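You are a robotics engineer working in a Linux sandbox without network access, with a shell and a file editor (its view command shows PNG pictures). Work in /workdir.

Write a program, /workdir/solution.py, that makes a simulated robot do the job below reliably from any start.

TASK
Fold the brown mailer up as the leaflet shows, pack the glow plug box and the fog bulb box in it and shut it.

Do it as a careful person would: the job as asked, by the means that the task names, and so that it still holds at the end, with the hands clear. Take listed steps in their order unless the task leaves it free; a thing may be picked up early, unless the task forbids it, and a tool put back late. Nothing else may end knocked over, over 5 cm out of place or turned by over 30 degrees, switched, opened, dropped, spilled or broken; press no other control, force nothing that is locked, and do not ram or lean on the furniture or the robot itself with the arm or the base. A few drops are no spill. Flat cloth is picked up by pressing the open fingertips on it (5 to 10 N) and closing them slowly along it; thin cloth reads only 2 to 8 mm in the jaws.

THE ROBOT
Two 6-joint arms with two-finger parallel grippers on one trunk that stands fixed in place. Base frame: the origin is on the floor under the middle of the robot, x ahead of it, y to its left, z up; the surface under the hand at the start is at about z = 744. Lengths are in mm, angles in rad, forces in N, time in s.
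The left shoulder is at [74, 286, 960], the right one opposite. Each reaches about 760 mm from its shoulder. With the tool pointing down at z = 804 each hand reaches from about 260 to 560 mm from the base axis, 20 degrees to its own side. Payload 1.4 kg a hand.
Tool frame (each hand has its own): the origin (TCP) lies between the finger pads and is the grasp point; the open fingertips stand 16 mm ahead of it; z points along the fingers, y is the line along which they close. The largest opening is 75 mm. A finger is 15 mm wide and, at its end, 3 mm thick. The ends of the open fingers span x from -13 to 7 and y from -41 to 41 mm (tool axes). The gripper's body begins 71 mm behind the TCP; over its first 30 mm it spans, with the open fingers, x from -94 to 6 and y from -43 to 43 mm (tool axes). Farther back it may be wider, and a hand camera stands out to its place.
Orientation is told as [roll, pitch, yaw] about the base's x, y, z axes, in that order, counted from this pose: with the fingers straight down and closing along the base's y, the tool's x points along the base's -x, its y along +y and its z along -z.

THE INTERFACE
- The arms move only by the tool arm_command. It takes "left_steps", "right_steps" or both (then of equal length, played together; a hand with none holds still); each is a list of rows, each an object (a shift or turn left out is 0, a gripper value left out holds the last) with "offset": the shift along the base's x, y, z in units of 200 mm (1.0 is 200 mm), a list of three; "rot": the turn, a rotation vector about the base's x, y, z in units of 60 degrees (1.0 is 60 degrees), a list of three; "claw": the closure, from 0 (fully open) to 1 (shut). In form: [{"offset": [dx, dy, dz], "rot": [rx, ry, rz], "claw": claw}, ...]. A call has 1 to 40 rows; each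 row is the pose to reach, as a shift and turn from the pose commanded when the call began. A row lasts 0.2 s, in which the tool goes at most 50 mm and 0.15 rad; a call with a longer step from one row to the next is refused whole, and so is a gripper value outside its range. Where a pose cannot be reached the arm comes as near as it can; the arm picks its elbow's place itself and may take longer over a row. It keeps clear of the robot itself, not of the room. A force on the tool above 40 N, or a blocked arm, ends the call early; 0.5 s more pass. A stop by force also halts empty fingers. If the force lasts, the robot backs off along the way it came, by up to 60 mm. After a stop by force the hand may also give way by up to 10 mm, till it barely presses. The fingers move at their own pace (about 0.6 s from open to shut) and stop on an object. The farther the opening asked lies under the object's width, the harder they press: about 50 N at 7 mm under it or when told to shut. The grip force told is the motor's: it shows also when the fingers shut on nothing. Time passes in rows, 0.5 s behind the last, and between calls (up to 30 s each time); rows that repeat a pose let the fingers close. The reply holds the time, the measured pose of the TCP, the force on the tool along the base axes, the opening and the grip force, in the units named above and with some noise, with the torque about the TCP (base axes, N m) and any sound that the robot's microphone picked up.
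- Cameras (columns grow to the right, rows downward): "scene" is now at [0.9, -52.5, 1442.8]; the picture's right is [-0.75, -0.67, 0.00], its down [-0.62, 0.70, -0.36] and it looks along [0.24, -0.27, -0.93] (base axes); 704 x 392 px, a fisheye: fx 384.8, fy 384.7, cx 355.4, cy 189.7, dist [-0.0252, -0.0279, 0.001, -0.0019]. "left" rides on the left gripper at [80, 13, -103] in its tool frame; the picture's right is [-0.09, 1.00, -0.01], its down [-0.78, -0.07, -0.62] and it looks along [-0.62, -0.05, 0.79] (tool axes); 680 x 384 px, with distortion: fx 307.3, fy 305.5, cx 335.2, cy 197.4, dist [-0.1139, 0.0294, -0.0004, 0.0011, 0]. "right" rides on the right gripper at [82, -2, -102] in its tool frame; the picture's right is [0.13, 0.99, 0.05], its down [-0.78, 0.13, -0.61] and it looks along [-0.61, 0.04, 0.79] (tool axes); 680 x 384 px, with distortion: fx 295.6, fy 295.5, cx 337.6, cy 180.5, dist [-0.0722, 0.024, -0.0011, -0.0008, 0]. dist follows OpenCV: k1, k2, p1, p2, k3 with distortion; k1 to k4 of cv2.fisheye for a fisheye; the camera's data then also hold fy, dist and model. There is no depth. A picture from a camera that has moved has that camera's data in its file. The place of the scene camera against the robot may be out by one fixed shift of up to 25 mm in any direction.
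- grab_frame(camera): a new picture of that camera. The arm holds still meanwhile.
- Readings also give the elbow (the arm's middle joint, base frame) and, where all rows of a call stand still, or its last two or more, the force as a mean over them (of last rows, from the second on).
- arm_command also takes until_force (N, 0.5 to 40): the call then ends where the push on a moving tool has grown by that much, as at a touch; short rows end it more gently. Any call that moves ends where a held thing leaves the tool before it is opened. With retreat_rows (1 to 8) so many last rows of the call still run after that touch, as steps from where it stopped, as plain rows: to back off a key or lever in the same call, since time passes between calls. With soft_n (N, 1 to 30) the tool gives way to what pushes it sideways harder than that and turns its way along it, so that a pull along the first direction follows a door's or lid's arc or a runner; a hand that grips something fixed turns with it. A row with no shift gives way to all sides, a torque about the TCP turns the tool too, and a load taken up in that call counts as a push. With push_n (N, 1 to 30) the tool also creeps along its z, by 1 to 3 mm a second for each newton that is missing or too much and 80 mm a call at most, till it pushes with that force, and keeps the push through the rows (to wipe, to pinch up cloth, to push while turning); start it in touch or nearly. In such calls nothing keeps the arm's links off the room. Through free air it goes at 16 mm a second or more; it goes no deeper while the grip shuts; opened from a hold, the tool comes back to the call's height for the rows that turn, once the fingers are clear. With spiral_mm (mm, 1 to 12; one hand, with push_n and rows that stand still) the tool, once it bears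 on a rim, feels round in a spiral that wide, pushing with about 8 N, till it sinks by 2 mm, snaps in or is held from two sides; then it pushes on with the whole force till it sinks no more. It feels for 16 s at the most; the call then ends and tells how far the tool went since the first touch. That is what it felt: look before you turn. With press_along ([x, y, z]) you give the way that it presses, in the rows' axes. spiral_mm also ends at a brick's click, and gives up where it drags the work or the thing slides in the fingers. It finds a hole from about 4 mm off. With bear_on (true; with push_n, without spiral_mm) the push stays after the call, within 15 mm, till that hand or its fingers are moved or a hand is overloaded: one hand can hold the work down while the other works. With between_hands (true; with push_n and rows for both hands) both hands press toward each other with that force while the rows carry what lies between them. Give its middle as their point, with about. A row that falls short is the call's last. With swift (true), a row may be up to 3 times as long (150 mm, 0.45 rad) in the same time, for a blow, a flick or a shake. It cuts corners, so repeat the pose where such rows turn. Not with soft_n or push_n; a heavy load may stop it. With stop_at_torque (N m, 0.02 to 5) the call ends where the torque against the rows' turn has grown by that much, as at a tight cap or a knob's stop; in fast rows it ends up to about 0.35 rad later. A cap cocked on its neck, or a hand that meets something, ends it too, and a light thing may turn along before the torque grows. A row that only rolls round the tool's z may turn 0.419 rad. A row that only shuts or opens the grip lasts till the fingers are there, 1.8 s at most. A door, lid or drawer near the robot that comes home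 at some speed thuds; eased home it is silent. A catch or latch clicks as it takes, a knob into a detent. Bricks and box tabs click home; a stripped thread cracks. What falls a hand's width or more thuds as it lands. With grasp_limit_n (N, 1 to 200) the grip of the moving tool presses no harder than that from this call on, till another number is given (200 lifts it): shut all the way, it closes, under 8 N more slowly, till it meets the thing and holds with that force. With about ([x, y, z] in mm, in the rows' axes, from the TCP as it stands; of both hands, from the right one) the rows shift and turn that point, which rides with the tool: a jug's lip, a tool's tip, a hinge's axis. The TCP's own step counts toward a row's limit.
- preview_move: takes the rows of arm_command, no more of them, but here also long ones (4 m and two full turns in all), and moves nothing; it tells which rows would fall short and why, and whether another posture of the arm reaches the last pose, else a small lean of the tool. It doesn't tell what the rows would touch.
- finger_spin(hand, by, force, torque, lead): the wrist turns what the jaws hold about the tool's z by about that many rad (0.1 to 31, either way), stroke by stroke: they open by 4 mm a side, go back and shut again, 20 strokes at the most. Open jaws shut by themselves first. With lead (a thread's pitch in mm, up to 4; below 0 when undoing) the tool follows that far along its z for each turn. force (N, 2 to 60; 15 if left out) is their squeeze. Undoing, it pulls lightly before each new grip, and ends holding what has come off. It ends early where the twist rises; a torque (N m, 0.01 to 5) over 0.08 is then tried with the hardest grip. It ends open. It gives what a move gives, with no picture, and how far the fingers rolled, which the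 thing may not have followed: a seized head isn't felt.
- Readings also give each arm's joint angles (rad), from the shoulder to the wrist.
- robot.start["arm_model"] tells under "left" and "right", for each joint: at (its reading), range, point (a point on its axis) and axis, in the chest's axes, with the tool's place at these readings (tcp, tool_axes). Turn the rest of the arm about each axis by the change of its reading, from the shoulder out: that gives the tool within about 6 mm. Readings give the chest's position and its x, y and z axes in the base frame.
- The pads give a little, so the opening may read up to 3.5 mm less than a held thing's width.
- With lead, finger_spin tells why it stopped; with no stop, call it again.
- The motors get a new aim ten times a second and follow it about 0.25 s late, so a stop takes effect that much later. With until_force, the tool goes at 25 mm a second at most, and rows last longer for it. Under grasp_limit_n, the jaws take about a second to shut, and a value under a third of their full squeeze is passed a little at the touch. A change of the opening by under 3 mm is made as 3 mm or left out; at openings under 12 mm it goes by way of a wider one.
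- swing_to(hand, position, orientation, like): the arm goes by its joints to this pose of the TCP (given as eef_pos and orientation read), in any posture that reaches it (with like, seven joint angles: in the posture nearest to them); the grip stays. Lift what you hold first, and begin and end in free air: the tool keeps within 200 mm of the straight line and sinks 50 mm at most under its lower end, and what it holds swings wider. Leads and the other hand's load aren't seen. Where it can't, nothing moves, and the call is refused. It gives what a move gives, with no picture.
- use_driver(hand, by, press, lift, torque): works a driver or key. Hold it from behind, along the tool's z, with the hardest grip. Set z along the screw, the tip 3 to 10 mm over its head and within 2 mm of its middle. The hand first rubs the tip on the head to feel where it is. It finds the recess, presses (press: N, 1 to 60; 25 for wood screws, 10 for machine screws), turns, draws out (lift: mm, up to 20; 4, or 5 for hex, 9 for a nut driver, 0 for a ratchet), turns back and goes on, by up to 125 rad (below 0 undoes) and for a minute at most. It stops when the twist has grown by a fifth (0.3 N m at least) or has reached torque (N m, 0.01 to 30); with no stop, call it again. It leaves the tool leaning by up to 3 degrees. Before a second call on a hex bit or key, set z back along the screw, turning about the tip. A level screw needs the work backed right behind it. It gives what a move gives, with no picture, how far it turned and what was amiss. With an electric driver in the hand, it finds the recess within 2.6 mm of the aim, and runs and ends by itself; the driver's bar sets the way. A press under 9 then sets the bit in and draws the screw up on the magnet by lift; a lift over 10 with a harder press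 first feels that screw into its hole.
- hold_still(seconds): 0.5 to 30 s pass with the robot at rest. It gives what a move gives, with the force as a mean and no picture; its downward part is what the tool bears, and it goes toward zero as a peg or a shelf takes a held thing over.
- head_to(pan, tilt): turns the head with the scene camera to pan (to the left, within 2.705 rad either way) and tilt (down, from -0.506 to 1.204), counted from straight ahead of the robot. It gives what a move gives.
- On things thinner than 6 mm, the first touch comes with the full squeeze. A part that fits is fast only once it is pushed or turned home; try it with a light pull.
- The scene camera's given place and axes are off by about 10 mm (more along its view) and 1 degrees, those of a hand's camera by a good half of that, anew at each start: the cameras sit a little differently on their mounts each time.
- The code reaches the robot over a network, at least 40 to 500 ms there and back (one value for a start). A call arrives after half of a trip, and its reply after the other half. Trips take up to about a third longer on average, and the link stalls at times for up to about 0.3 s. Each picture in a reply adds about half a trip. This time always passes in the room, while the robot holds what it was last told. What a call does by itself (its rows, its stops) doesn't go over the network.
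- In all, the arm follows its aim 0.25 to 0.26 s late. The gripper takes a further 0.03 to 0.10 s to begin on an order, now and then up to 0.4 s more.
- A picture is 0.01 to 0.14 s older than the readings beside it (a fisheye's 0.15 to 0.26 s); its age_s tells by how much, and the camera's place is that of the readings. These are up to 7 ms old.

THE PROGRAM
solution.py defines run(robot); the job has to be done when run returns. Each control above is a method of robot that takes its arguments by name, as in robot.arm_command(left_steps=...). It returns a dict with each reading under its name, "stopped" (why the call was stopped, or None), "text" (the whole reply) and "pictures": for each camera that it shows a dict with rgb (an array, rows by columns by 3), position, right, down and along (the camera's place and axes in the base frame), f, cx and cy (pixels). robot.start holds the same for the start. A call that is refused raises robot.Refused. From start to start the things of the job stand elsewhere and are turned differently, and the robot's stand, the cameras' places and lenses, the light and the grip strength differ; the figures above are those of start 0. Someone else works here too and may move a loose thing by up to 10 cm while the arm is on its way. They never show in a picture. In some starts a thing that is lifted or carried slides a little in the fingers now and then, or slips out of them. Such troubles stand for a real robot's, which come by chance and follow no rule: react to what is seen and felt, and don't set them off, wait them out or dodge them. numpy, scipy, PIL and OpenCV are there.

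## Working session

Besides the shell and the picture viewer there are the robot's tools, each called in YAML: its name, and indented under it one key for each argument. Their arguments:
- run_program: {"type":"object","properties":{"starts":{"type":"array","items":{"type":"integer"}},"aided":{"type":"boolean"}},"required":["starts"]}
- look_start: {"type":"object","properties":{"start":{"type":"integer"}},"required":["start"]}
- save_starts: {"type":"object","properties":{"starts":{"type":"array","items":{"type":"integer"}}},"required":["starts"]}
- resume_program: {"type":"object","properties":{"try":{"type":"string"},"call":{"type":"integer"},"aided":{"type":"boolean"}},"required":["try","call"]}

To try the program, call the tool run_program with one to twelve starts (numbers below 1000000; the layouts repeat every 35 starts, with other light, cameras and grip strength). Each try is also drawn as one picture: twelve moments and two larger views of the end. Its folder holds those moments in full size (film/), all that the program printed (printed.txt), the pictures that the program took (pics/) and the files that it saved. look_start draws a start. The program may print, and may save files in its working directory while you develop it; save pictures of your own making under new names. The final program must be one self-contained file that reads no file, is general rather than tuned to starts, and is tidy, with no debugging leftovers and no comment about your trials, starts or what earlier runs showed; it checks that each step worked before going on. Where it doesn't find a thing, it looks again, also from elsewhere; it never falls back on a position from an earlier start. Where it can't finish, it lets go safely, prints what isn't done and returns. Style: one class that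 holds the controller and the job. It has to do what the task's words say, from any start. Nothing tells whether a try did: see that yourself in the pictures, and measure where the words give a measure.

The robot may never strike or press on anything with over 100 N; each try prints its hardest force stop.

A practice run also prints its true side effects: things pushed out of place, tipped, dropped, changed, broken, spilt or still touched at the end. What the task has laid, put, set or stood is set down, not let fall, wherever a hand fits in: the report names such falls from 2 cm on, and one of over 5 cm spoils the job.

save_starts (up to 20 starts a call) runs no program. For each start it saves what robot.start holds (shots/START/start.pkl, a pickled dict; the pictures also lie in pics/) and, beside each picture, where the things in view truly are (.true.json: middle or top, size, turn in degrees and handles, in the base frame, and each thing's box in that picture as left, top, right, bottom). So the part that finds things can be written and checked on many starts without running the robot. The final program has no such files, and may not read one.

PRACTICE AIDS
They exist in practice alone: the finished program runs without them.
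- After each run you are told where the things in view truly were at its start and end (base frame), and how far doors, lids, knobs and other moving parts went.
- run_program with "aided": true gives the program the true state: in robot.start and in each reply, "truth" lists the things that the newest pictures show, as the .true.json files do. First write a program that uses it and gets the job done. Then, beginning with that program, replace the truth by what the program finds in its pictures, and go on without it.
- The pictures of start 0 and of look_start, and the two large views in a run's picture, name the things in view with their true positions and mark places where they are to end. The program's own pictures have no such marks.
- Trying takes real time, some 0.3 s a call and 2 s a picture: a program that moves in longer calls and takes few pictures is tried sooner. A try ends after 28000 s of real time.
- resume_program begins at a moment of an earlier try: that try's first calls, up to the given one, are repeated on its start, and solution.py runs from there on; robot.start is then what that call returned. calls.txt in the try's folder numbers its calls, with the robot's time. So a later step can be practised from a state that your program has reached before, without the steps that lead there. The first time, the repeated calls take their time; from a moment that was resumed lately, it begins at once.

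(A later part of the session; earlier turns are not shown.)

```bash
cd /workdir && cat src/c_calib.py src/d_slide.py
```

```text
    # -------------------------------------------------------------- the flat blank as a yardstick
    def picture(self, camera):
        return self.robot.grab_frame(camera=camera)['pictures'][camera]

    def eye(self, camera):
        """Where a camera truly is in the room."""
        if camera == 'scene':
            return self.scene_camera
        return self.mailer @ self.where(camera) @ self.mount[camera] @ from_vector(self.arm_error[camera][12:])

    def top_view(self, picture, image, cell, height):
        """An image of the head camera laid out on a level plane: rows along x from 0, columns along y from -800."""
        x, y = np.mgrid[0:1000:cell, -800:800:cell]
        return sample(image, project(picture, self.scene_camera, np.stack([x, y, 0 * x + height], -1)))

    def search_blank(self, picture):
        """The flat blank's rough pose in a picture of the head camera, or None."""
        cell, half, height = 5, 60, self.mailer[2, 3]
        warmth, light = (self.top_view(picture, image, cell, height) for image in warmth_and_light(picture))
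        middle = np.s_[60:140, 80:240]
        warmth = warmth - np.nanpercentile(warmth[middle], 35)
        card = np.float32((warmth > .15) & (warmth < .8) & (light > np.nanpercentile(light[middle], 45)))
        card, best = np.pad(card, half), (.6, None)
        for yaw in range(0, 360, 3):
            shape = np.zeros((2 * half + 1, 2 * half + 1), np.float32)
            for *_, outline in PANELS.values():
                corners = outline @ flat_pose(0, 0, 0, yaw)[:2, :2].T / cell + half
                cv2.fillPoly(shape, [np.int32(np.round(16 * corners[:, ::-1]))], 1, shift=4)
            scores = cv2.matchTemplate(card, 2 * shape - cv2.dilate(shape, np.ones((9, 9))), cv2.TM_CCORR)
            row, column = np.unravel_index(scores.argmax(), scores.shape)
            if scores.max() / shape.sum() > best[0]:
                best = scores.max() / shape.sum(), flat_pose(row * cell, column * cell - 800, height, yaw)
        return best[1]

    def find_blank(self):
        """Turns the head till it has the flat blank in view."""
        self.park()
        for pan, tilt in ((0, 1.03), (.3, 1.03), (-.3, 1.03), (0, .8)):
            self.reading = self.robot.head_to(pan=pan, tilt=tilt)
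            picture = self.picture('scene')
            self.scene_camera = stated_camera(picture)
            found = self.search_blank(picture)
            if found is not None:
                self.mailer = found
                return
        raise Failure('the flat mailer is nowhere to be seen')

    def calibrate(self):
        """Looks at the blank from many sides and works out the errors of both arms and all cameras."""
        views = [((330, 130, 130), 0, 0, 0), ((340, 130, 70), 10, 28, 10), ((430, 170, 100), -10, 25, -70),
                 ((400, 200, 60), -10, 45, -80), ((480, 170, 100), -70, 22, -45), ((420, 160, 110), -120, 8, -110),
                 ((390, 230, 80), -90, 20, -90), ((340, 160, 80), -50, 0, 0)]
        middle = carry(self.mailer, (50, 0, 0))
        shift = np.array([np.clip(middle[0] - 450, -70, 20), np.clip(middle[1], -70, 70), middle[2]])
        shots = {hand: [] for hand in SIDE}
        for place, yaw, tilt, toward in views:
            self.move({hand: [self.in_room(shift + np.multiply(place, (1, sign, 1)), aim(sign * yaw, tilt, sign * toward))]
                       for hand, sign in SIDE.items()}, rest=1)
            for hand in SIDE:
                shots[hand].append(self.picture(hand))
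        sights, tips = {}, {}
        for hand, pictures in shots.items():
            fits = [register_on_blank(picture, inv(self.mailer) @ stated_camera(picture)) for picture in pictures]
            sights[hand] = [(stated_camera(picture) @ inv(self.mount[hand]), camera)
                            for picture, (camera, agreeing) in zip(pictures, fits) if agreeing > 80]
            brightest = np.float32(np.max([picture['rgb'][..., 0] for picture in pictures], 0))
            tips[hand] = [find_fingertip(brightest, near)
                          for near in project(pictures[0], self.mount[hand], FINGER_CORNERS)]
        if min(map(len, sights.values())) < 5:
            return False

        def unpack(x):
            return self.mailer @ flat_pose(*x[:4]), dict(zip(SIDE, x[4:].reshape(2, -1) * ARM_DOUBT))

        def misses(x):
            mailer, errors = unpack(x)
            result = []
            for hand, error in errors.items():
                mount = self.mount[hand] @ from_vector(error[12:])
                result += list((project(shots[hand][0], mount, FINGER_CORNERS) - tips[hand]).ravel() / .4)
                for read, camera in sights[hand]:
                    miss = to_vector(mount @ inv(mailer @ camera) @ self.corrected(hand, read, error))
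                    result += list(miss / [.7, .7, .7, .003, .003, .003])
            return np.r_[x[4:], result]

        fit = least_squares(misses, np.zeros(4 + 2 * len(ARM_DOUBT)), loss='soft_l1', f_scale=2.5, max_nfev=25)
        self.mailer, self.arm_error = unpack(fit.x)
        camera, agreeing = self.overview()
        self.scene_camera = self.mailer @ camera
        return agreeing > 200 and np.percentile(abs(fit.fun), 90) < 3

    def overview(self):
        self.park()
        return register_on_blank(self.picture('scene'), inv(self.mailer) @ self.scene_camera, 25)

    def hidden(self, picture):
        """The pixels of the head camera that the arms may cover."""
        mask = np.zeros(picture['rgb'].shape[:2], np.uint8)
        for hand in SIDE:
            tip = self.mailer @ self.where(hand)
            camera, body, wrist = np.c_[carry(tip, HAND_BALLS[:, :3]), HAND_BALLS[:, 3] + 4]
            joint = wrist + (0, 0, 50, 50)
            for ends in (((*tip[:3, 3], self.opening[hand] / 2 + 12), body), (body, wrist), (camera, wrist), (joint, joint),
                         (joint - (0, 0, 0, 40), (*self.reading[hand + '_elbow'], 65))):
                for *place, radius in np.linspace(*ends, 8):
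                    pixel = np.nan_to_num(project(picture, self.scene_camera, place), nan=-999)
                    cv2.circle(mask, np.int32(pixel), int(picture['f'] * radius / norm(place - self.scene_camera[:3, 3])), 1, -1)
        return mask > 0

    def look(self):
        """Finds where the mailer lies and how far each crease is folded."""
        picture = self.picture('scene')
        camera = pose((0, 0, -self.mailer[2, 3])) @ self.scene_camera
        expected = np.array([*self.mailer[:2, 3], yaw_of(self.mailer), *(self.folds.get(name, 0) for name in CREASES)])
        card, shade = card_and_shade(picture)
        known = np.float32(((card > .95) | ~self.hidden(picture)) & ((card < .05) | ~self.backdrop))
        for patch in (patch for hue in BOX_HUE.values() for patch in colour_patches(picture, hue)):
            for thickness in (-1, 4):
                cv2.drawContours(known, [np.int32(patch + .5)], 0, 0, thickness)
        seen = cv2.merge([card, card * shade])
        free = np.array([True] * 3 + [name in self.folds and name not in self.locked for name in CREASES])
        cost, state, unlike = fit_mailer(picture, camera, seen, known, expected, expected, free)
        self.mailer = flat_pose(*state[:2], self.mailer[2, 3], state[2])
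        self.folds = {name: angle for name, angle in zip(CREASES, state[3:]) if name in self.folds}
        return state, cost, unlike, seen, known

    def find_table(self):
        """Notes what bounds the free part of the table: its near edge, and the foot of the bright leaflet."""
        cell, picture = 2, self.picture('scene')
        warmth, light = (self.top_view(picture, image, cell, self.mailer[2, 3]) for image in warmth_and_light(picture))
        around = carry(self.mailer, RIM + 25 * RIM_OUT)[:, 1::-1] / cell + (800 / cell, 0)
        things = cv2.dilate(np.uint8(abs(warmth - np.nanmedian(sample(warmth, around))) > .2), np.ones((13, 13)))
        slope = np.nan_to_num(gaussian_filter1d(np.log(light + 20), 1, 0, order=1)) * (things == 0)
        ridge = abs(slope) == cv2.dilate(abs(slope), np.ones((5, 1)))
        x, y = np.mgrid[0:1000:cell, -800:800:cell]
        near = ridge & (abs(slope) > .02) & (x > BEAM_SHADOW) & (abs(y) < 550)
        far = ridge & (slope > .04) & (x > 520) & (x < 900) & (abs(y) < 450)
        self.edge = strongest_line(x[near], y[near], 100, 400)[0]
        line, ends = strongest_line(x[far], y[far], 540, 900)
        self.leaflet = np.array([(np.polyval(line, y), y) for y in np.arange(ends[0] - 40, ends[1] + 40, 10)])

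    # -------------------------------------------------------------------------------- making room
    def drag(self, ways, yaws, press, over):
        """Presses shut fingers on a thing and takes it along, each hand through places in the room.

        The fingertips trail, so that friction eases them instead of wedging them, and their lag is made up at the end."""
        def at(hand, step, height=0., down=0., along=0.):
            heading = ways[hand][-1] - ways[hand][0]
            axes = pitched(aim(yaws[step], -12, np.degrees(np.arctan2(heading[1], heading[0]))), 10)
            tip = self.in_room(ways[hand][step] + (0, 0, height), axes)
            force = along * heading / (norm(heading) + 3) - (0, 0, down)
            return self.station(hand, tip[:3, 3], tip[:3, :3], force=force @ self.mailer[:3, :3])

        done = (self.move({hand: [at(hand, 0, height) for height in (over, 25)] for hand in ways})
                and self.move({hand: [at(hand, 0, 5), at(hand, 0, 0, press)]
                               + [at(hand, step, 0, press, .6 * press) for step in range(len(yaws))] for hand in ways}, pace=16))
        for _ in range(2):
            lags = {hand: (carry(inv(self.mailer), way[-1]) - self.where(hand)[:3, 3]) * (1, 1, 0) for hand, way in ways.items()}
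            done = (done and max(map(norm, lags.values())) > 5
                    and self.move({hand: [pose(lag) @ self.goal(hand)] for hand, lag in lags.items()}, pace=10))
        self.move({hand: [pose((0, 0, rise)) @ self.where(hand) for rise in (0, 20, over)] for hand in ways}, pace=25)

    def on_table(self, places):
        """How far places lie behind the table's near edge."""
        return places[..., 0] - np.polyval(self.edge, places[..., 1])

    def leaflet_room(self, mailer):
        """How far the mailer at a pose stays from the leaflet, which leans back."""
        poses = panel_poses(self.folds)
        corners = carry(mailer, np.vstack([carry(poses[name], np.c_[panel[3], 0 * panel[3][:, 0]]) for name, panel in PANELS.items()]))
        gaps = self.leaflet - corners[:, None, :2] + np.outer(corners[:, 2] - mailer[2, 3], (.2, 0))[:, None]
        return np.maximum(gaps[..., 0], abs(gaps[..., 1]) - 5).min()

    def workplace(self, best, yaw):
        """The pose ahead of the robot, near a distance, where the mailer is on the table and clear of the leaflet."""
        def merit(mailer):
            borne = self.on_table(carry(mailer, [(-45, 70, 0), (-45, -70, 0)] + [(-85, -160, 0)] * bool(yaw))).min()
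            return min(borne, self.leaflet_room(mailer), 25) - .2 * abs(mailer[0, 3] - best)

        return max((flat_pose(x, 0, self.mailer[2, 3], yaw) for x in range(best - 20, 430, 5)), key=merit)

    def slide_toward(self, target, most_turn):
        """One stroke that takes the mailer toward a pose, with the hands on the spots where they reach best."""
        start, flat = self.mailer, self.folds.get('back', 0) < 10
        twist = np.clip(yaw_of(inv(start) @ target), -most_turn, most_turn)
        ways = [[pose((1 - share) * carry(start, HUB) + share * (carry(target, HUB) - (nearer, 0, 0)),
                      turn([0, 0, np.radians(yaw_of(start) + share * angle)]), HUB) for share in np.linspace(0, 1, 7)]
                for angle, nearer in ((twist, 0), (twist, 15), (twist, 30), (0, 30))]
        way = max(ways, key=lambda way: min(12, *map(self.leaflet_room, way[1:])))
        spots = np.array([(x, y, CARD) for x in range(-80, 241, 20) for y in range(-180, 181, 20)
                          if abs(x) <= 20 or flat and abs(y) <= 60])
        places = np.array([carry(frame, spots) for frame in way])
        unfit = (norm(places[..., :2] - (400, 0), axis=2) + abs(places[..., 0] - 400)
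                 + 10 * np.maximum(0, np.maximum(25 - self.on_table(places), 315 - places[..., 0]))).max(0)
        crowded = 10 * np.maximum(0, 215 - (places[:, :, None, 1] - places[:, None, :, 1]).min(0))
        chosen = divmod((unfit + unfit[:, None] + crowded).argmin(), len(spots))
        strokes = norm(places[-1] - places[0], axis=1)[:, None] + .1
        places[-1] += (places[-1] - places[-2]) * 6 / strokes * np.interp(strokes, (0, 7, 50), (0, 8, 26))     # fingers slip
        self.drag({hand: places[:, spot] for hand, spot in zip(SIDE, chosen)},
                  np.linspace(-.5, .5, len(way)) * yaw_of(inv(start) @ way[-1]), 6, 50 if flat else 110)
        self.mailer = way[-1]

    def lies_at(self, target):
        return norm((self.mailer - target)[:2, 3] / (14, 20)) < 1 and abs(yaw_of(inv(self.mailer) @ target)) < 5

    def box_hands(self):
        """Which hand looks after which box."""
        return dict(zip(sorted(self.boxes, key=lambda kind: -self.boxes[kind][0][1, 3]), SIDE))

    def is_parked(self, hand, kind):
        box, size = self.boxes[kind]
        return (min(carry(box, BOX_CORNERS * size)[:, 1] * SIDE[hand]) > WORK_WIDTH
                and self.handier_end(hand, box, BOX_PITCH[kind])[1] > .04)

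    def draw_box_near(self, hand, kind):
        """Drags a box that the hand can't get astride of a little way."""
        box, size = self.boxes[kind]
        top = carry(box, (0, 0, size[2]))
        way = (max(380, np.polyval(self.edge, 350 * SIDE[hand]) + 80), 350 * SIDE[hand], top[2]) - top
        yaw = np.copysign(90, top[1] - 300 * SIDE[hand])
        self.drag({hand: top + np.outer((-3, 40, 85), way / norm(way))}, [yaw] * 3, 3, 60)

    def park_box(self, hand, kind):
        """Gets a box on its way to the side, and tells whether there was room for that."""
        y, pitch = (WORK_WIDTH + 45) * SIDE[hand], BOX_PITCH[kind]
        spot = flat_pose(max(360, np.polyval(self.edge, y) + 85), y, self.mailer[2, 3], 0)
        if np.any(np.all(abs(carry(inv(spot) @ self.mailer, RIM)[:, :2]) < (65, 45), 1)):
            return False
        if self.handier_end(hand, self.boxes[kind][0], pitch)[1] < .03:
            self.draw_box_near(hand, kind)
        else:
            if self.take_box(hand, kind, pitch):
                self.move({hand: [self.by_box(hand, spot, pitch, height=22)]}, pace=25)
                self.move({hand: [self.by_box(hand, spot, pitch, height=5)]}, pace=8)
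            self.move({hand: [(pose((0, 0, rise)) @ self.where(hand), OPEN) for rise in (0, 0, 0, 0, 60)]}, pace=25, grasp_limit_n=200)
        self.park(hand)
        return True

    def make_room(self):
        """Sets the boxes aside and lays the blank askew ahead of the robot, as front and back wall are best raised."""
        target = self.workplace(365, 32)
        for _ in range(16):
            self.park()
            self.look()
            for kind in BOX_HUE:
                self.search_box(kind)
            self.tbox(); log('at',self.mailer[:2,3],'%.0f'%yaw_of(self.mailer),'to',target[0,3])
            astray = [(hand, kind) for kind, hand in self.box_hands().items() if not self.is_parked(hand, kind)]
            if not astray and self.lies_at(target):
                return
            if not any(self.park_box(*both) for both in astray):
                self.slide_toward(target, 0 if astray else 60)
        raise Failure('there is no room to fold the mailer')
```

```bash
cd /workdir && cat src/e_fold.py src/f_pack.py
```

```text
    # ------------------------------------------------------------------------ ways to handle card
    def hold_down(self, hand, spot, axes, force=24., over=110):
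        """Presses shut fingers on a spot of the mailer."""
        self.move({hand: [self.sided(hand, (*spot, z), axes) for z in (over, 25)]})
        self.move({hand: [self.sided(hand, (*spot, CARD), axes, force=(0, 0, -push)) for push in (0, 3, force)]}, pace=10)

    def withdraw(self, *hands, over=110):
        """Takes the load off hands, lifts them and brings them to their sides of the mailer."""
        eased = {hand: self.where(hand) for hand in hands}
        self.move({hand: [eased[hand], pose((0, 0, max(over - eased[hand][2, 3], 1))) @ eased[hand],
                          self.in_room((330, 290 * SIDE[hand], self.mailer[2, 3] + 150), aim(0, 10, 0))]
                   for hand in hands}, pace=35)

    def lift_edge(self, hand, way, pushes, pitches, opening):
        """Sets the outer fingertip on the table beside an edge, and takes the edge along a way by friction."""
        def at(place, force=None, pitch=pitches[0]):
            return self.sided(hand, place, pitched(aim(0, 6, -90), pitch), opening, 1, force)

        beside = way[0] + (0, 8, 0)
        self.move({hand: [at(beside + (0, 0, z)) for z in (80, 15)]})
        self.move({hand: [at(beside), at(beside, (0, 0, -4))]}, pace=8, rest=1)
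        self.move({hand: [at(way[0], (0, -7, -4)), at(way[0], (0, -5, -3))]}, pace=8)
        self.move({hand: list(map(at, way, pushes, pitches))[1:]}, pace=8)

    # ------------------------------------------------------------------------ front and back wall
    def raise_front(self):
        """The wall's crease is too stiff to lift it by its edge, so an ear serves as a handle."""
        hand, ear = 'right', 'right front ear'
        self.hold_down('left', (-22, 60), aim(-105, 20, -110))
        self.look()
        angles = np.arange(0, 61, 10)
        way = [on_panel('front ear', (-80, 148.2, 0), 0, angle) for angle in angles]
        self.lift_edge(hand, way, -4.5 * np.c_[0 * angles, cos(angles), sin(angles)], 0 * angles, 60)
        self.folds[ear] = 25

        def under(angle, depth, push):
            place = on_panel('front ear', (-84, 148.2, 0), 0, angle) - (0, 0, depth)
            return self.sided(hand, place, aim(0, 15, -90), min(60, 105 - angle), 1, (0, -push * cos(angle), 0))

        self.move({hand: [self.sided(hand, place, aim(0, 10, -90), 60, 1) for place in ((-80, 135, 52), (-84, 156, 30), (-84, 156, 6))]
                   + [under(angle, max(15, angle - 58), 2) for angle in (22, 35, 50, 65, 80)]}, pace=10)
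        self.folds[ear] = 75
        for start, end, rest in ((0, 50, 22), (21, 71, 36), (35, 85, 45)):
            self.grip_ear(start, 37)
            self.move({hand: [self.by_ear(angle, pull=2) for angle in np.linspace(start, end, 9)]}, pace=10)
            self.folds['front'] = end
            self.move({hand: [self.by_ear(angle) for angle in np.linspace(end, rest, 5)]}, pace=10)
            self.folds['front'] = rest

    def grip_ear(self, angle, pitch):
        self.move({'right': [(self.goal('right'), 24)]})
        self.grip_pitch = angle + pitch
        self.move({'right': [self.by_ear(angle, 24)] * 2 + [self.by_ear(angle)]}, pace=15, rest=1)
        self.folds['right front ear'] = 90

    def by_ear(self, angle, opening=0., pull=0.):
        """The right hand's station at the front ear, with the front wall at an angle to the table."""
        return self.sided('right', on_panel('front', (-80, 96, 17), angle), aim(0, self.grip_pitch - angle, 0), opening,
                          force=(pull * sin(angle), 0, pull * cos(angle)))

    def under_flap(self, angle, bend=0., push=0., off=(0, 0, 0)):
        """The left hand's station with its lower finger under the side of the tuck flap."""
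        axes = aim(0, 62, -90)
        place = on_panel('flap', (236, 83, -8 * sin(angle + bend)), angle, bend) + 22 * axes[:, 2] + off
        return self.sided('left', place, axes, OPEN, 1, push * np.array([-sin(angle), 0, cos(angle)]))

    def raise_back(self):
        """Rocks the blank up by its ear to get a finger under the tuck flap, then lifts lid and back wall."""
        self.grip_ear(44, 4)
        self.withdraw('left')
        self.look()
        self.move({'left': [self.under_flap(6, off=(0, 34, z)) for z in (70, 0)]}, pace=30)
        self.move({'right': [self.by_ear(angle) for angle in (30, 20, 12)]}, pace=10)
        self.move({'left': [self.under_flap(6)]}, pace=15)
        self.move({'right': [self.by_ear(angle) for angle in (20, 30)] + [self.by_ear(30, 24)]}, pace=10)
        self.move({'right': [(pose(by) @ self.goal('right'), 60) for by in ((0, -14, 0), (-10, -14, 55))]}, pace=20)
        self.folds['right front ear'] = 51
        self.hold_down('right', (-12, 25), aim(-85, 24, -25), 20)
        self.move({'left': [self.under_flap(angle, min(12, angle - 5), 1.5) for angle in range(10, 81, 5)]}, pace=16)
        self.folds.update(back=80, lid=13)
        self.move({'left': [self.under_flap(*both) for both in ((70, 8), (60, 5), (50, 2), (40, 0), (32, 0))]
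                   + [self.under_flap(32, off=(0, 70, 0))]}, pace=12)
        self.folds.update(back=42, lid=0)
        self.withdraw('left', over=150)
        self.withdraw('right')

    def by_wall(self, hand, angle, opening=0., up=0., depth=27.):
        """A hand's station astride the front wall, on its own side of the mailer."""
        steep = max(angle, 56)
        axes = pitched(aim(-90, 22, -90), (90 - steep) * (1 - up / 110))
        place = on_panel('front', (-56.5 - depth, 60, CARD / 2), angle) - (0, 0, 4)
        place += (53 - depth) / 2 * sin(steep - angle) * np.array([-sin(steep), 0, -cos(steep)])
        place[2] = max(place[2] - opening / 2 * cos(steep), 7)
        return self.sided(hand, place + (-min(up, 45) * cos(steep), 0, up), axes, opening)

    def grip_front(self, hand, angle):
        """Takes hold of the front wall and sets it to an angle."""
        now = self.folds['front']
        self.move({hand: [self.by_wall(hand, now, 46, up) for up in (110, 45)]})
        self.folds['front'] = max(now, 56)
        self.move({hand: [self.by_wall(hand, now, opening) for opening in (46, 30, 17, 17)]
                   + [self.by_wall(hand, self.folds['front'])]}, pace=14, rest=1)
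        self.turn_front(hand, angle)

    def turn_front(self, hand, angle):
        self.move({hand: [self.by_wall(hand, step) for step in np.linspace(self.folds['front'], angle, 4)]}, pace=10)
        self.folds['front'] = angle

    def release_front(self, hand, angle=56):
        self.turn_front(hand, angle)
        self.move({hand: [self.by_wall(hand, angle - 12, 40, up) for up in (0, 0, 45, 70)]}, pace=16)
        self.withdraw(hand)

    def behind_flap(self, hand, angle, bend=0., push=0., out=0.):
        """A hand's station with its shut fingers lying behind the side of the tuck flap."""
        axes = aim(0, 66, -90)
        thick = np.interp(angle + bend, (0, 90, 150), (8, 8, 5))
        place = on_panel('flap', (236, 83 + out, -thick), angle, bend) + 22 * axes[:, 2]
        return self.sided(hand, place + (0, 0, np.interp(angle, (80, 120), (0, 8))), axes,
                          force=push * np.array([-sin(angle), 0, cos(angle)]))

    def set_back(self):
        """Bends the back wall far over, so that it springs back to about upright."""
        self.hold_down('right', (-5, 146), aim(0, 32, -75))
        start = self.folds['back'] - 12
        self.move({'left': [self.behind_flap('left', start, out=out) for out in (90, 0)]}, pace=30)
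        for _ in range(8):
            self.move({'left': [self.behind_flap('left', angle, min(14, (angle - start) / 3), 1.5)
                                for angle in np.linspace(start, 139, 14)]}, pace=20)
            self.folds.update(back=139, lid=14)
            self.move({'left': [self.behind_flap('left', angle, (angle - 70) / 5) for angle in np.linspace(135, 68, 9)]}, pace=12)
            self.folds.update(back=80, lid=0)
            start = 68
        self.shift('left', (0, 90, 0), pace=25)
        self.withdraw(*SIDE)

    def nudge_back(self, hand):
        start = self.folds['back'] - 10
        self.move({hand: [self.behind_flap(hand, start, out=out) for out in (90, 0)]}, pace=30)
        self.move({hand: [self.behind_flap(hand, angle) for angle in (70, 80, 90, 96, 90, 85, 80, 75, 70)]}, pace=8)
        self.move({hand: [self.behind_flap(hand, 70, out=90)]})

    def lean_lid(self, hand):
        """Bends the lid back while the back wall is held, which takes its wings out of the side walls' way."""
        self.move({hand: [self.behind_flap(hand, 110, out=out) for out in (90, 0)]}, pace=30)
        self.move({hand: [self.behind_flap(hand, angle) for angle in (95, 77, 90, 102)]}, pace=12)
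        self.move({hand: [self.behind_flap(hand, 102, out=100)]})
        self.folds['lid'] = -8

    # ---------------------------------------------------------------------------- ears and sides
    def fold_ear(self, hand, wall):
        """Bends an ear far over with shut fingers, so that it springs back to about square."""
        def behind(angle, push=0., up=0., gap=0.):
            point = (72, 134, -7) if wall == 'back' else (-75, 134, -7 - gap)
            place, ahead = (on_panel(wall + ' ear', point, self.folds[wall], angle + more) for more in (0, 1))
            yaw = np.interp(angle, (0, 120), (0, 48))
            axes = aim(yaw, 48, yaw - 90) if wall == 'back' else pitched(aim(0, 20, -90), min(.75 * yaw, 26))
            return self.sided(hand, place - up * axes[:, 2], axes, force=push * (ahead - place) / norm(ahead - place))

        ear = f'{hand} {wall} ear'
        start, end = self.folds.get(ear, 0) - 20, 184 if wall == 'back' else 156
        self.folds['back'] = min(self.folds['back'], 72)
        self.move({hand: [behind(start, up=up, gap=20) for up in (110, 50)]})
        self.move({hand: [behind(start, gap=20)] + [behind(angle, 1.5) for angle in np.linspace(start + 10, end, 14)]}, pace=10)
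        self.move({hand: [behind(angle) for angle in np.linspace(end - 6, 62, 12)]}, pace=10)
        self.folds[ear] = 90
        self.move({hand: [behind(62, up=80)]})

    def rock_mailer(self, hand, angle):
        """Lifts the side of the mailer that is away from the hand that holds it."""
        edge = (0, 200 * SIDE[hand], 0)
        self.move({hand: [pose(edge, turn([-SIDE[hand] * np.radians(angle), 0, 0]), edge) @ self.goal(hand)]}, pace=10)

    def by_side(self, hand, y, z, lean, opening=0., push=(0, 0)):
        """A hand's station with its inner fingertip in the plane across the side wall."""
        axes = aim(0, lean, -90) @ DOWN @ aim(0, np.interp(lean, (25, 50), (26, 0)))
        return self.sided(hand, (-6, y, z), axes, opening, -1, (0, *push))

    def under_side(self, hand, angle, push=0., out=0.):
        """A hand's station with shut fingers on the outside of the unrolled side wall."""
        _, y, z = on_panel('outer', (0, 186 + out, -4), angle)
        return self.by_side(hand, y, z, np.interp(angle, (30, 90), (52, 25)), push=(-push * sin(angle), push * cos(angle)))

    def raise_side(self, hand):
        """Gets a finger under a side wall, raises it and lets it spring back halfway."""
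        self.move({hand: [self.by_side(hand, 235, z, 52) for z in (70, 20)]})
        self.rock_mailer(OTHER[hand], 7)
        self.move({hand: [self.by_side(hand, y, 8, 52) for y in (228, 188)]}, pace=12)
        self.rock_mailer(OTHER[hand], -7)
        self.move({hand: [self.under_side(hand, angle, 1) for angle in range(10, 91, 10)]}, pace=14)
        self.folds[hand + ' outer'] = 90
        self.move({hand: [self.under_side(hand, angle) for angle in (70, 50, 25)] + [self.under_side(hand, 25, out=60)]}, pace=20)
        self.folds[hand + ' outer'] = 40

    def roll_side(self, hand):
        """Rolls the inner half of a side wall over the ears, and squeezes the two halves together down at the tabs."""
        self.move({hand: [self.under_side(hand, angle, out=out) for angle, out in ((35, 70), (22, 60), (22, 0))]})
        self.move({hand: [self.under_side(hand, angle, 1) for angle in range(30, 91, 10)]}, pace=14)
        self.folds[hand + ' outer'] = 90
        way = []
        for angle in range(20, 141, 15):
            y, z = 94 - 35 * sin(angle) + 5 * cos(angle), 57 + 35 * cos(angle) + 4 * sin(angle)
            lean = np.interp(angle, (0, 60, 110, 140), (25, 18, 15, 8))
            outer = np.interp(angle, (0, 50, 100, 130), (100, 110, 110, 101))
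            way.append(self.by_side(hand, min(y, 63), z, lean, (outer - min(y, 63)) / cos(lean), (0, -2 * sin(angle))))
        self.move({hand: way}, pace=8)
        self.clicks = 0
        self.move({hand: [self.by_side(hand, y, 7, 0, 101 - y) for y in (63, 63, 63, 70, 77, 84)]
                   + [self.by_side(hand, 95, 7, 0)]}, pace=8, rest=1)
        self.folds.update({hand + ' top': 90, hand + ' inner': 90})

    def lock_side(self, hand):
        """Leans the squeezing jaws, which drives the inner half down, till its tabs have clicked into the floor and sit home."""
        for _ in range(4):
            clicked = self.clicks > 1
            self.move({hand: [self.by_side(hand, y, 7, -lean, push=(0, -12)) for y, lean in ((95, 0), (95, 0), (110, 7), (114, 20), (114, 20))]}, pace=6)
            self.move({hand: [self.by_side(hand, y, 7, -lean, opening)
                              for y, lean, opening in ((100, 16, 22), (92, 10, 26), (91, 0, 24), (95, 0, 0))]}, pace=12, rest=2)
            if clicked:
                break
        self.move({hand: [self.by_side(hand, y, z, 0, opening)
                          for y, z, opening in ((78, 8, 34), (78, 12, 34), (45, 30, OPEN), (45, 95, OPEN))]}, pace=20)
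        self.withdraw(hand)
        return self.clicks > 1

    def by_ears(self, hand, place, opening=0., push=0.):
        """A hand's station astride the gap between the two ears on its side."""
        axes = aim(0, 36, 0)
        return self.sided(hand, place + TIP_AHEAD * axes[:, 2], axes, opening, force=(0, 0, -push))

    def pinch_ears(self, hand):
        """Draws both ears of a side down, which sets front and back wall upright, and keeps hold of them."""
        self.move({hand: [self.by_side(hand, 200, 130, 25)] + [self.by_ears(hand, (-3, 95, z), 28) for z in (105, 65)]})
        self.move({hand: [self.by_ears(hand, (-3, 95, 28), 28)]}, pace=14, rest=1)
        self.settle(hand)
        self.move({hand: [(self.goal(hand), 0)]}, rest=7, grasp_limit_n=12)
        self.move({hand: [self.by_ears(hand, (-4, 95, 15), push=16)]}, pace=6, rest=2)
        self.move({hand: [self.by_ears(hand, (-4, 95, 15), push=6)]}, rest=2, grasp_limit_n=200)

    # -------------------------------------------------------------------------------------- boxes
    def find_box(self, kind, camera='scene'):
        """Looks for a box that lies flat, notes its pose and size, and tells whether it showed whole."""
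        picture, eye, level, fits = self.picture(camera), self.eye(camera), self.mailer[2, 3], []
        for patch in colour_patches(picture, BOX_HUE[kind]):
            x, y, _ = on_level(picture, eye, (patch.min(0) + patch.max(0)) / 2, level + 14)
            if 120 < x < 800 and abs(y) < 750:
                fits += [fit_box(picture, eye, patch, flat_pose(x, y, level, yaw), BOX_SIZE[kind], (30, 30, .3, .003, .003, 1, .06))
                         for yaw in (0, 60, 120)]
        fits = [fit for fit in fits if abs(fit[1][0] / BOX_SIZE[kind][0] - 1) < .16 and fit[2] < (1.6 if camera == 'scene' else 4)]
        if fits:
            self.boxes[kind] = min(fits, key=lambda fit: fit[2])[:2]
        return bool(fits)

    def search_box(self, kind):
        """Finds a box with the head camera or, where the robot hides it from that, with the hands' cameras."""
        if self.find_box(kind):
            return
        for x, y, yaw in ((300, 290, 80), (320, 260, -60), (420, 300, 10)):
            self.move({hand: [self.in_room((x, y * sign, self.mailer[2, 3] + 180), aim(yaw * sign))] for hand, sign in SIDE.items()}, rest=1)
            if any(self.find_box(kind, camera) for camera in (*SIDE, 'scene')):
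                return
        raise Failure(f'the {kind} is nowhere to be seen')

    def by_box(self, hand, box, pitch, opening=0., height=7., along=3.):
        """A hand's station astride a box with this pose in the room."""
        box = inv(self.mailer) @ box
        return self.station(hand, carry(box, (along, 0, height)), box[:3, :3] @ aim(0, pitch, 0), opening)

    def handier_end(self, hand, box, pitch):
        """The box's pose turned end for end if that suits the hand better, and the room that its joints have then."""
        ends = [box, box @ flat_pose(0, 0, 0, 180)]
        rooms = [min(self.as_read(hand, inv(self.mailer) @ tip)[1], beam_room(tip) / 200)
                 for tip in (end @ pose((3, 0, 10), aim(0, pitch, 0)) for end in ends)]
        return ends[np.argmax(rooms)], max(rooms)

    def holds(self, hand, kind):
        return abs(self.reading[hand + '_gripper_width'] + 1 - self.boxes[kind][1][1]) < 7

    def take_box(self, hand, kind, pitch):
        """Has a close look at a box, picks it up gently and tells whether it is in the jaws."""
        seen = self.handier_end(hand, self.boxes[kind][0], pitch)[0]
        self.move({hand: [self.by_box(hand, seen, 0, OPEN, 80, -25)]}, rest=1)
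        if not self.find_box(kind, hand):
            return False
        box, room = self.handier_end(hand, self.boxes[kind][0], pitch)
        if room < 0 or abs(yaw_of(inv(seen) @ box)) > 40:
            return False
        self.move({hand: [self.by_box(hand, box, pitch, OPEN, height) for height in (50, 7)]}, pace=20)
        self.move({hand: [self.by_box(hand, box, pitch)]}, rest=2, grasp_limit_n=BOX_GRIP)
        self.move({hand: [self.by_box(hand, box, pitch, height=22)]}, pace=15)
        return self.holds(hand, kind)

    def box_in_hand(self, hand, kind, pitch):
        """The held box's pose in the hand's frame, as the hand's camera sees it."""
        guess = inv(pose((3, 0, 7 + 8 * sin(pitch)), aim(0, pitch, 0), (-1.5, 0, 0)))
        picture, eye = self.picture(hand), inv(self.mailer @ self.where(hand)) @ self.eye(hand)
        fits = [fit_box(picture, eye, patch, guess, self.boxes[kind][1], (10, 1, 3, .02, .1, .02, .005))
                for patch in colour_patches(picture, BOX_HUE[kind])]
        log('in hand',[(to_vector(inv(guess)@f[0])*[1,1,1,57,57,57],f[2]) for f in fits])
        return min([(guess, None, 6)] + fits, key=lambda fit: fit[2])[0]

    def put_in(self, hand, kind, pitch, yaw, *places):
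        """Sets the held box down on the mailer's floor, slides it to a last place and lets go."""
        axes = pitched(aim(yaw, pitch, yaw), 4 * abs(sin(yaw)))
        self.move({hand: [pose((0, 0, 70)) @ self.goal(hand), self.sided(hand, (-20, 230, 90), aim(0, pitch, 0))]})
        foot = self.box_in_hand(hand, kind, pitch)[:3, 3]
        self.look()
        if not self.holds(hand, kind):
            return False

        def over(place, height):
            return pose((*place, CARD + height), axes, foot)

        self.move({hand: [over((-25, 190 * SIDE[hand]), 78), over(places[0], 72)]})
        self.move({hand: [over(places[0], height) for height in (35, 8, 3)] + [over(places[-1], height) for height in (3, -2)]}, pace=10)
        held = self.holds(hand, kind)
        self.move({hand: [(self.where(hand), self.reading[hand + '_gripper_width'] + 7)]}, rest=1)
        self.move({hand: [pose(by) @ self.goal(hand) for by in ((0, 0, 30), (0, 0, 75))]}, pace=15)
        self.withdraw(hand)
        return held
```

```bash
cd /workdir && cat src/g_lid.py src/h_job.py; cat tmp/efull.py; cat dev/build.py
```

```text
    # ---------------------------------------------------------------------------------------- lid
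    def by_lid(self, hand, point, tilt, opening=0., finger=0, force=(0, 0, 0), swing=(0, 0, 0), panel='lid'):
        """A hand's station astride the plane of the lid or of a part of it, with point and force as on the flat blank."""
        card = panel_poses({**self.folds, 'left wing': self.folds.get(hand + ' wing', 0)})[panel.replace('right', 'left')]
        place = carry(card, np.add(point, (0, 0, CARD / 2)))
        axes = card[:3, :3] @ turn(np.radians(swing)) @ pitched(aim(-90, tilt, -90), -90)
        return self.sided(hand, place, axes, opening, finger, card[:3, :3] @ force, lowest=False)

    def grip_lid(self, hand):
        self.move({hand: [self.by_lid(hand, (190, 165, 0), 52, 50), self.by_lid(hand, LID_GRIP, 72, 50)]})
        self.move({hand: [self.by_lid(hand, LID_GRIP, 72, opening) for opening in (50, 35, 20, 0, 0)]})

    def turn_lid(self, hands, spot, *angles):
        """Takes the lid through angles with the hands that hold it, and bears the mailer down on the table."""
        ways, press = {hand: [] for hand in hands}, 15 / len(hands)
        for angle in angles:
            self.folds['lid'] = angle
            for hand in hands:
                ways[hand].append(self.by_lid(hand, spot, 70, force=(-press * cos(angle), 0, press * sin(angle))))
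        self.move(ways, pace=12)

    def twist(self, hand, panel):
        """Starts the crease of a wing or the flap by turning it in the jaws, which doesn't push the mailer about."""
        spot, end = (245, 62, 0) if panel == 'flap' else (168, 108, 0), 70

        def at(angle, opening=0., out=0.):
            self.folds[panel] = angle
            return self.by_lid(hand, np.add(spot, (out / 3, out, 0)), 66, opening, panel=panel)

        start = self.folds.get(panel, 0)
        self.move({hand: [at(start, 44, out) for out in (60, 0)]})
        self.move({hand: [at(start, opening) for opening in (44, 20, 0, 0)]})
        self.move({hand: [at(angle) for angle in np.linspace(start, end, 8)]}, pace=20)
        self.move({hand: [at(angle) for angle in np.linspace(end, .45 * end, 5)]}, pace=10)
        self.move({hand: [at(.45 * end, 30, out) for out in (0, 0, 50)]}, pace=25)

    def over_crease(self, hand, panel, angle, radius, push=0., gap=0.):
        """A hand's station with its near finger on a wing or the flap, and its far finger behind the lid."""
        off = gap + np.interp(angle, (0, 90, 180), (5, 4, 1.5))
        out, inward = radius * cos(angle) + off * sin(angle), radius * sin(angle) - off * cos(angle)
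        opening = max(0, inward + np.interp(angle, (110, 150, 180), (16, 6, -2)))
        along, across = -push * sin(angle) * (angle < 150), push * max(cos(angle - 10), 0)
        if panel == 'flap':
            return self.by_lid(hand, (220 + out, 0, inward), 38, opening, -1, (along, 0, across))
        return self.by_lid(hand, (WING_GRIP[0], 86.7 + out, inward), 68, opening, -1, (0, along, across))

    def crease(self, hand, panel):
        """Folds a wing or the flap flat onto the lid, and tells whether both are in the jaws."""
        (push, end), start = (4, 130) if panel == 'flap' else (2.5, 180), self.folds[panel]
        self.move({hand: [self.over_crease(hand, panel, start, radius, gap=20) for radius in (65, 32)]})
        self.move({hand: [self.over_crease(hand, panel, angle, 31, push) for angle in np.linspace(start, 110, 8)]}, pace=8)
        self.move({hand: [self.over_crease(hand, panel, angle, 29, push) for angle in range(120, end + 1, 10)]},
                  pace=10, rest=3, grasp_limit_n=15)
        self.folds[panel] = min(end, 172)
        return self.reading[hand + '_gripper_width'] > 4.5

    def ease(self, panels):
        """Lets wings or the flap spring back slowly, and leaves."""
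        self.move({hand: [self.over_crease(hand, panel, angle, 25) for angle in np.linspace(self.folds[panel] - 12, 55, 11)]
                   + [self.over_crease(hand, panel, 55, 25, gap=40)] for hand, panel in panels.items()}, pace=10, grasp_limit_n=200)
        self.folds.update({panel: .53 * self.folds[panel] for panel in panels.values()})
        self.move({hand: [self.by_lid(hand, (265 if panel == 'flap' else 180, 165, -5), 48)]
                   for hand, panel in panels.items()})

    def square_wing(self, hand):
        """Pushes a wing that has stayed too far in back out."""
        axes = pitched(aim(-90, 12, -90), 38)
        self.move({hand: [self.sided(hand, (x, y, 125), axes) for x, y in ((-30, 165), (-25, 58))]})
        self.move({hand: [self.sided(hand, (x, y, 125), axes) for x, y in ((24, 58), (24, 79), (24, 79), (24, 68), (-30, 68))]}, pace=12)
        self.move({hand: [self.sided(hand, (-40, 165, 150), axes)]})

    def over_corner(self, rise, angle, press=0., gap=0.):
        """The left hand's station astride the corner of lid and flap, with the lid at a rise from the level."""
        pitch, outward = np.interp(rise, (20, 90), (36, -2)), np.array([sin(rise), 0, cos(rise)])
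        near, corner = (on_panel('flap', (x, 0, -gap), 90, 90 - rise, bend) for x, bend in ((250, angle), (220, 0)))
        near -= 4 * np.array([sin(pitch), 0, -cos(pitch)])
        force = press * (min(3.5, sin(rise) / max(cos(rise), .1)) * np.cross((0, 1, 0), outward) - outward)
        opening = (corner - near) @ outward / sin(rise + pitch) + np.interp(angle, (102, 118), (9, 0))
        return self.station('left', near, pitched(aim(-90, 30, -90), pitch), opening, -1, force, lowest=False)

    def on_lid(self, rise, press, pitch=12., opening=62., off=0.):
        """The left hand's station with its far finger on the lid."""
        place = on_panel('lid', (190, 0, -4 - off), 90, 90 - rise)
        return self.station('left', place, pitched(aim(-90, 30, -90), pitch), opening, 1, (0, 0, -press), lowest=False)

    def shut_lid(self):
        """Wedges the lid's corner into the jaws, which bends the flap in, steers it behind the front wall and presses."""
        start, flap = 90 - self.folds['lid'], self.folds['flap']
        above, opening = self.over_corner(start, flap, gap=12)
        self.move({'left': [(pose((0, y, z)) @ above, opening) for y, z in ((150, 35), (0, 35), (0, 0))]})
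        self.move({'left': [self.over_corner(start, angle, press) for angle, press in np.linspace((flap, 0), (118, 2), 6)]}, pace=7)
        for part in np.array_split(np.linspace(start, 18, 12), 4):
            self.move({'left': [self.over_corner(rise, 120, 2) for rise in part]}, pace=7)
            self.folds.update(lid=90 - part[-1], flap=122)
        self.move({'left': [self.on_lid(17, 3, 20, 44), self.on_lid(15, 4)]}, pace=8)
        self.move({'left': [self.on_lid(rise, press) for rise, press in ((8, 6), (0, 6), (0, 12), (0, 12), (0, 0))]
                   + [self.on_lid(0, 0, off=25)]}, pace=6)
        self.folds.update(lid=90, flap=90)
        self.withdraw('left')

    # ------------------------------------------------------------------------------------ the job
    def fold_ears(self):
        for hand, holder in OTHER.items():
            self.look()
            self.grip_front(holder, 88)
            self.look()
            for wall in ('back', 'front'):
                self.fold_ear(hand, wall)
            self.raise_side(hand)
            self.withdraw(hand)
            self.look()
            if holder == 'right':
                self.release_front(holder)

    def roll_sides(self):
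        self.look()
        self.nudge_back('right')
        self.look()
        self.pinch_ears('right')
        self.move({'left': [self.by_wall('left', 88, 36, up) for up in (0, 0, 45, 70)]}, pace=16)
        self.withdraw('left')
        self.lean_lid('left')
        self.look()
        self.roll_side('left')
        self.move({'right': [self.by_ears('right', (-3, 95, z), 28) for z in (21, 21, 21, 65, 105)]
                   + [self.by_side('right', 200, 130, 25, 28)]}, pace=25)
        if not self.lock_side('left'): raise Failure('left')
        self.look()
        self.grip_front('left', 88)
        self.look()
        self.roll_side('right')
        self.move({'left': [self.by_wall('left', 88, 36, up) for up in (0, 0, 45, 70)]}, pace=16)
        self.withdraw('left')
        if not self.lock_side('right'): raise Failure('right')

    def fold_lid(self):
        self.folds.update(lid=0, back=90)
        self.grip_lid('right')
        self.turn_lid(['right'], LID_GRIP, 4)
        self.look()
        self.twist('left', 'flap')
        self.crease('left', 'flap')
        self.ease({'left': 'flap'})
        self.look()
        self.twist('left', 'left wing')
        self.crease('left', 'left wing')
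        self.turn_lid(['left'], WING_GRIP, 4)
        self.move({'right': [self.by_lid('right', spot, 72, 40) for spot in (LID_GRIP, LID_GRIP, (170, 165, 0))]}, pace=25)
        self.look()
        self.twist('right', 'right wing')
        self.crease('right', 'right wing')
        self.turn_lid(SIDE, WING_GRIP, 4)
        self.ease({hand: hand + ' wing' for hand in SIDE})
        self.look()
        for hand in SIDE:
            if self.folds[hand + ' wing'] > 98:
                self.square_wing(hand)

    def square_up(self):
        target = self.workplace(425, 0)
        for _ in range(6):
            self.look()
            if self.lies_at(target):
                return
            self.slide_toward(target, 60)
            self.withdraw(*SIDE)

    def pack(self):
        self.park()
        for kind in BOX_HUE:
            self.search_box(kind)
        hands = self.box_hands()
        side = SIDE[hands[GLOW]]
        for kind, hand in sorted(hands.items()):
            for _ in range(4):
                if self.take_box(hand, kind, BOX_PITCH[kind]):
                    if kind == FOG:
                        width = self.reading[hand + '_gripper_width'] + 1
                        way = 0, (4, -side * (64 - width / 2))
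                    else:
                        way = -90 * side, (-3, side * (26 + width) / 2), (3, side * width / 2)
                    if self.put_in(hand, kind, BOX_PITCH[kind], *way):
                        break
                self.park(hand)
                self.search_box(kind)
            else:
                raise Failure(f'the {kind} is not packed')
class Dev(MailerJob):
    def main(s):
        s.find_blank(); log('cal',s.calibrate()); s.look(); s.find_table()
        for f in 'make_room raise_front raise_back square_up set_back fold_ears roll_sides pack fold_lid shut_lid'.split():
            log('#',f); getattr(s,f)(); s.look()
        s.park(); s.look()
# build.py exp.py [try call]  -> solution.py with harness
import sys,glob,pickle,zlib,base64
src=''.join(open(f).read() for f in sorted(glob.glob('/workdir/src/[a-y]_*.py')))
st={}
a=sys.argv[2:]
for run,n in zip(a[::2],map(int,a[1::2])):
    rec,states=pickle.load(open(f'/workdir/runs/{run}/rec.pkl','rb'))
    r=[r for r in rec if r['n']<=n and 'left_eef_pos' in r]
    r=r[-1] if r else None
    st[(run,n)]=(r['time_s'],r['left_eef_pos']+r['right_eef_pos'],base64.b85encode(zlib.compress(states[n])).decode())
open('/workdir/solution.py','w').write(src+open('/workdir/dev/harness.py').read()+f'STATES={st!r}\n'+open(sys.argv[1]).read())
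import py_compile; py_compile.compile('/workdir/solution.py',doraise=True)
```

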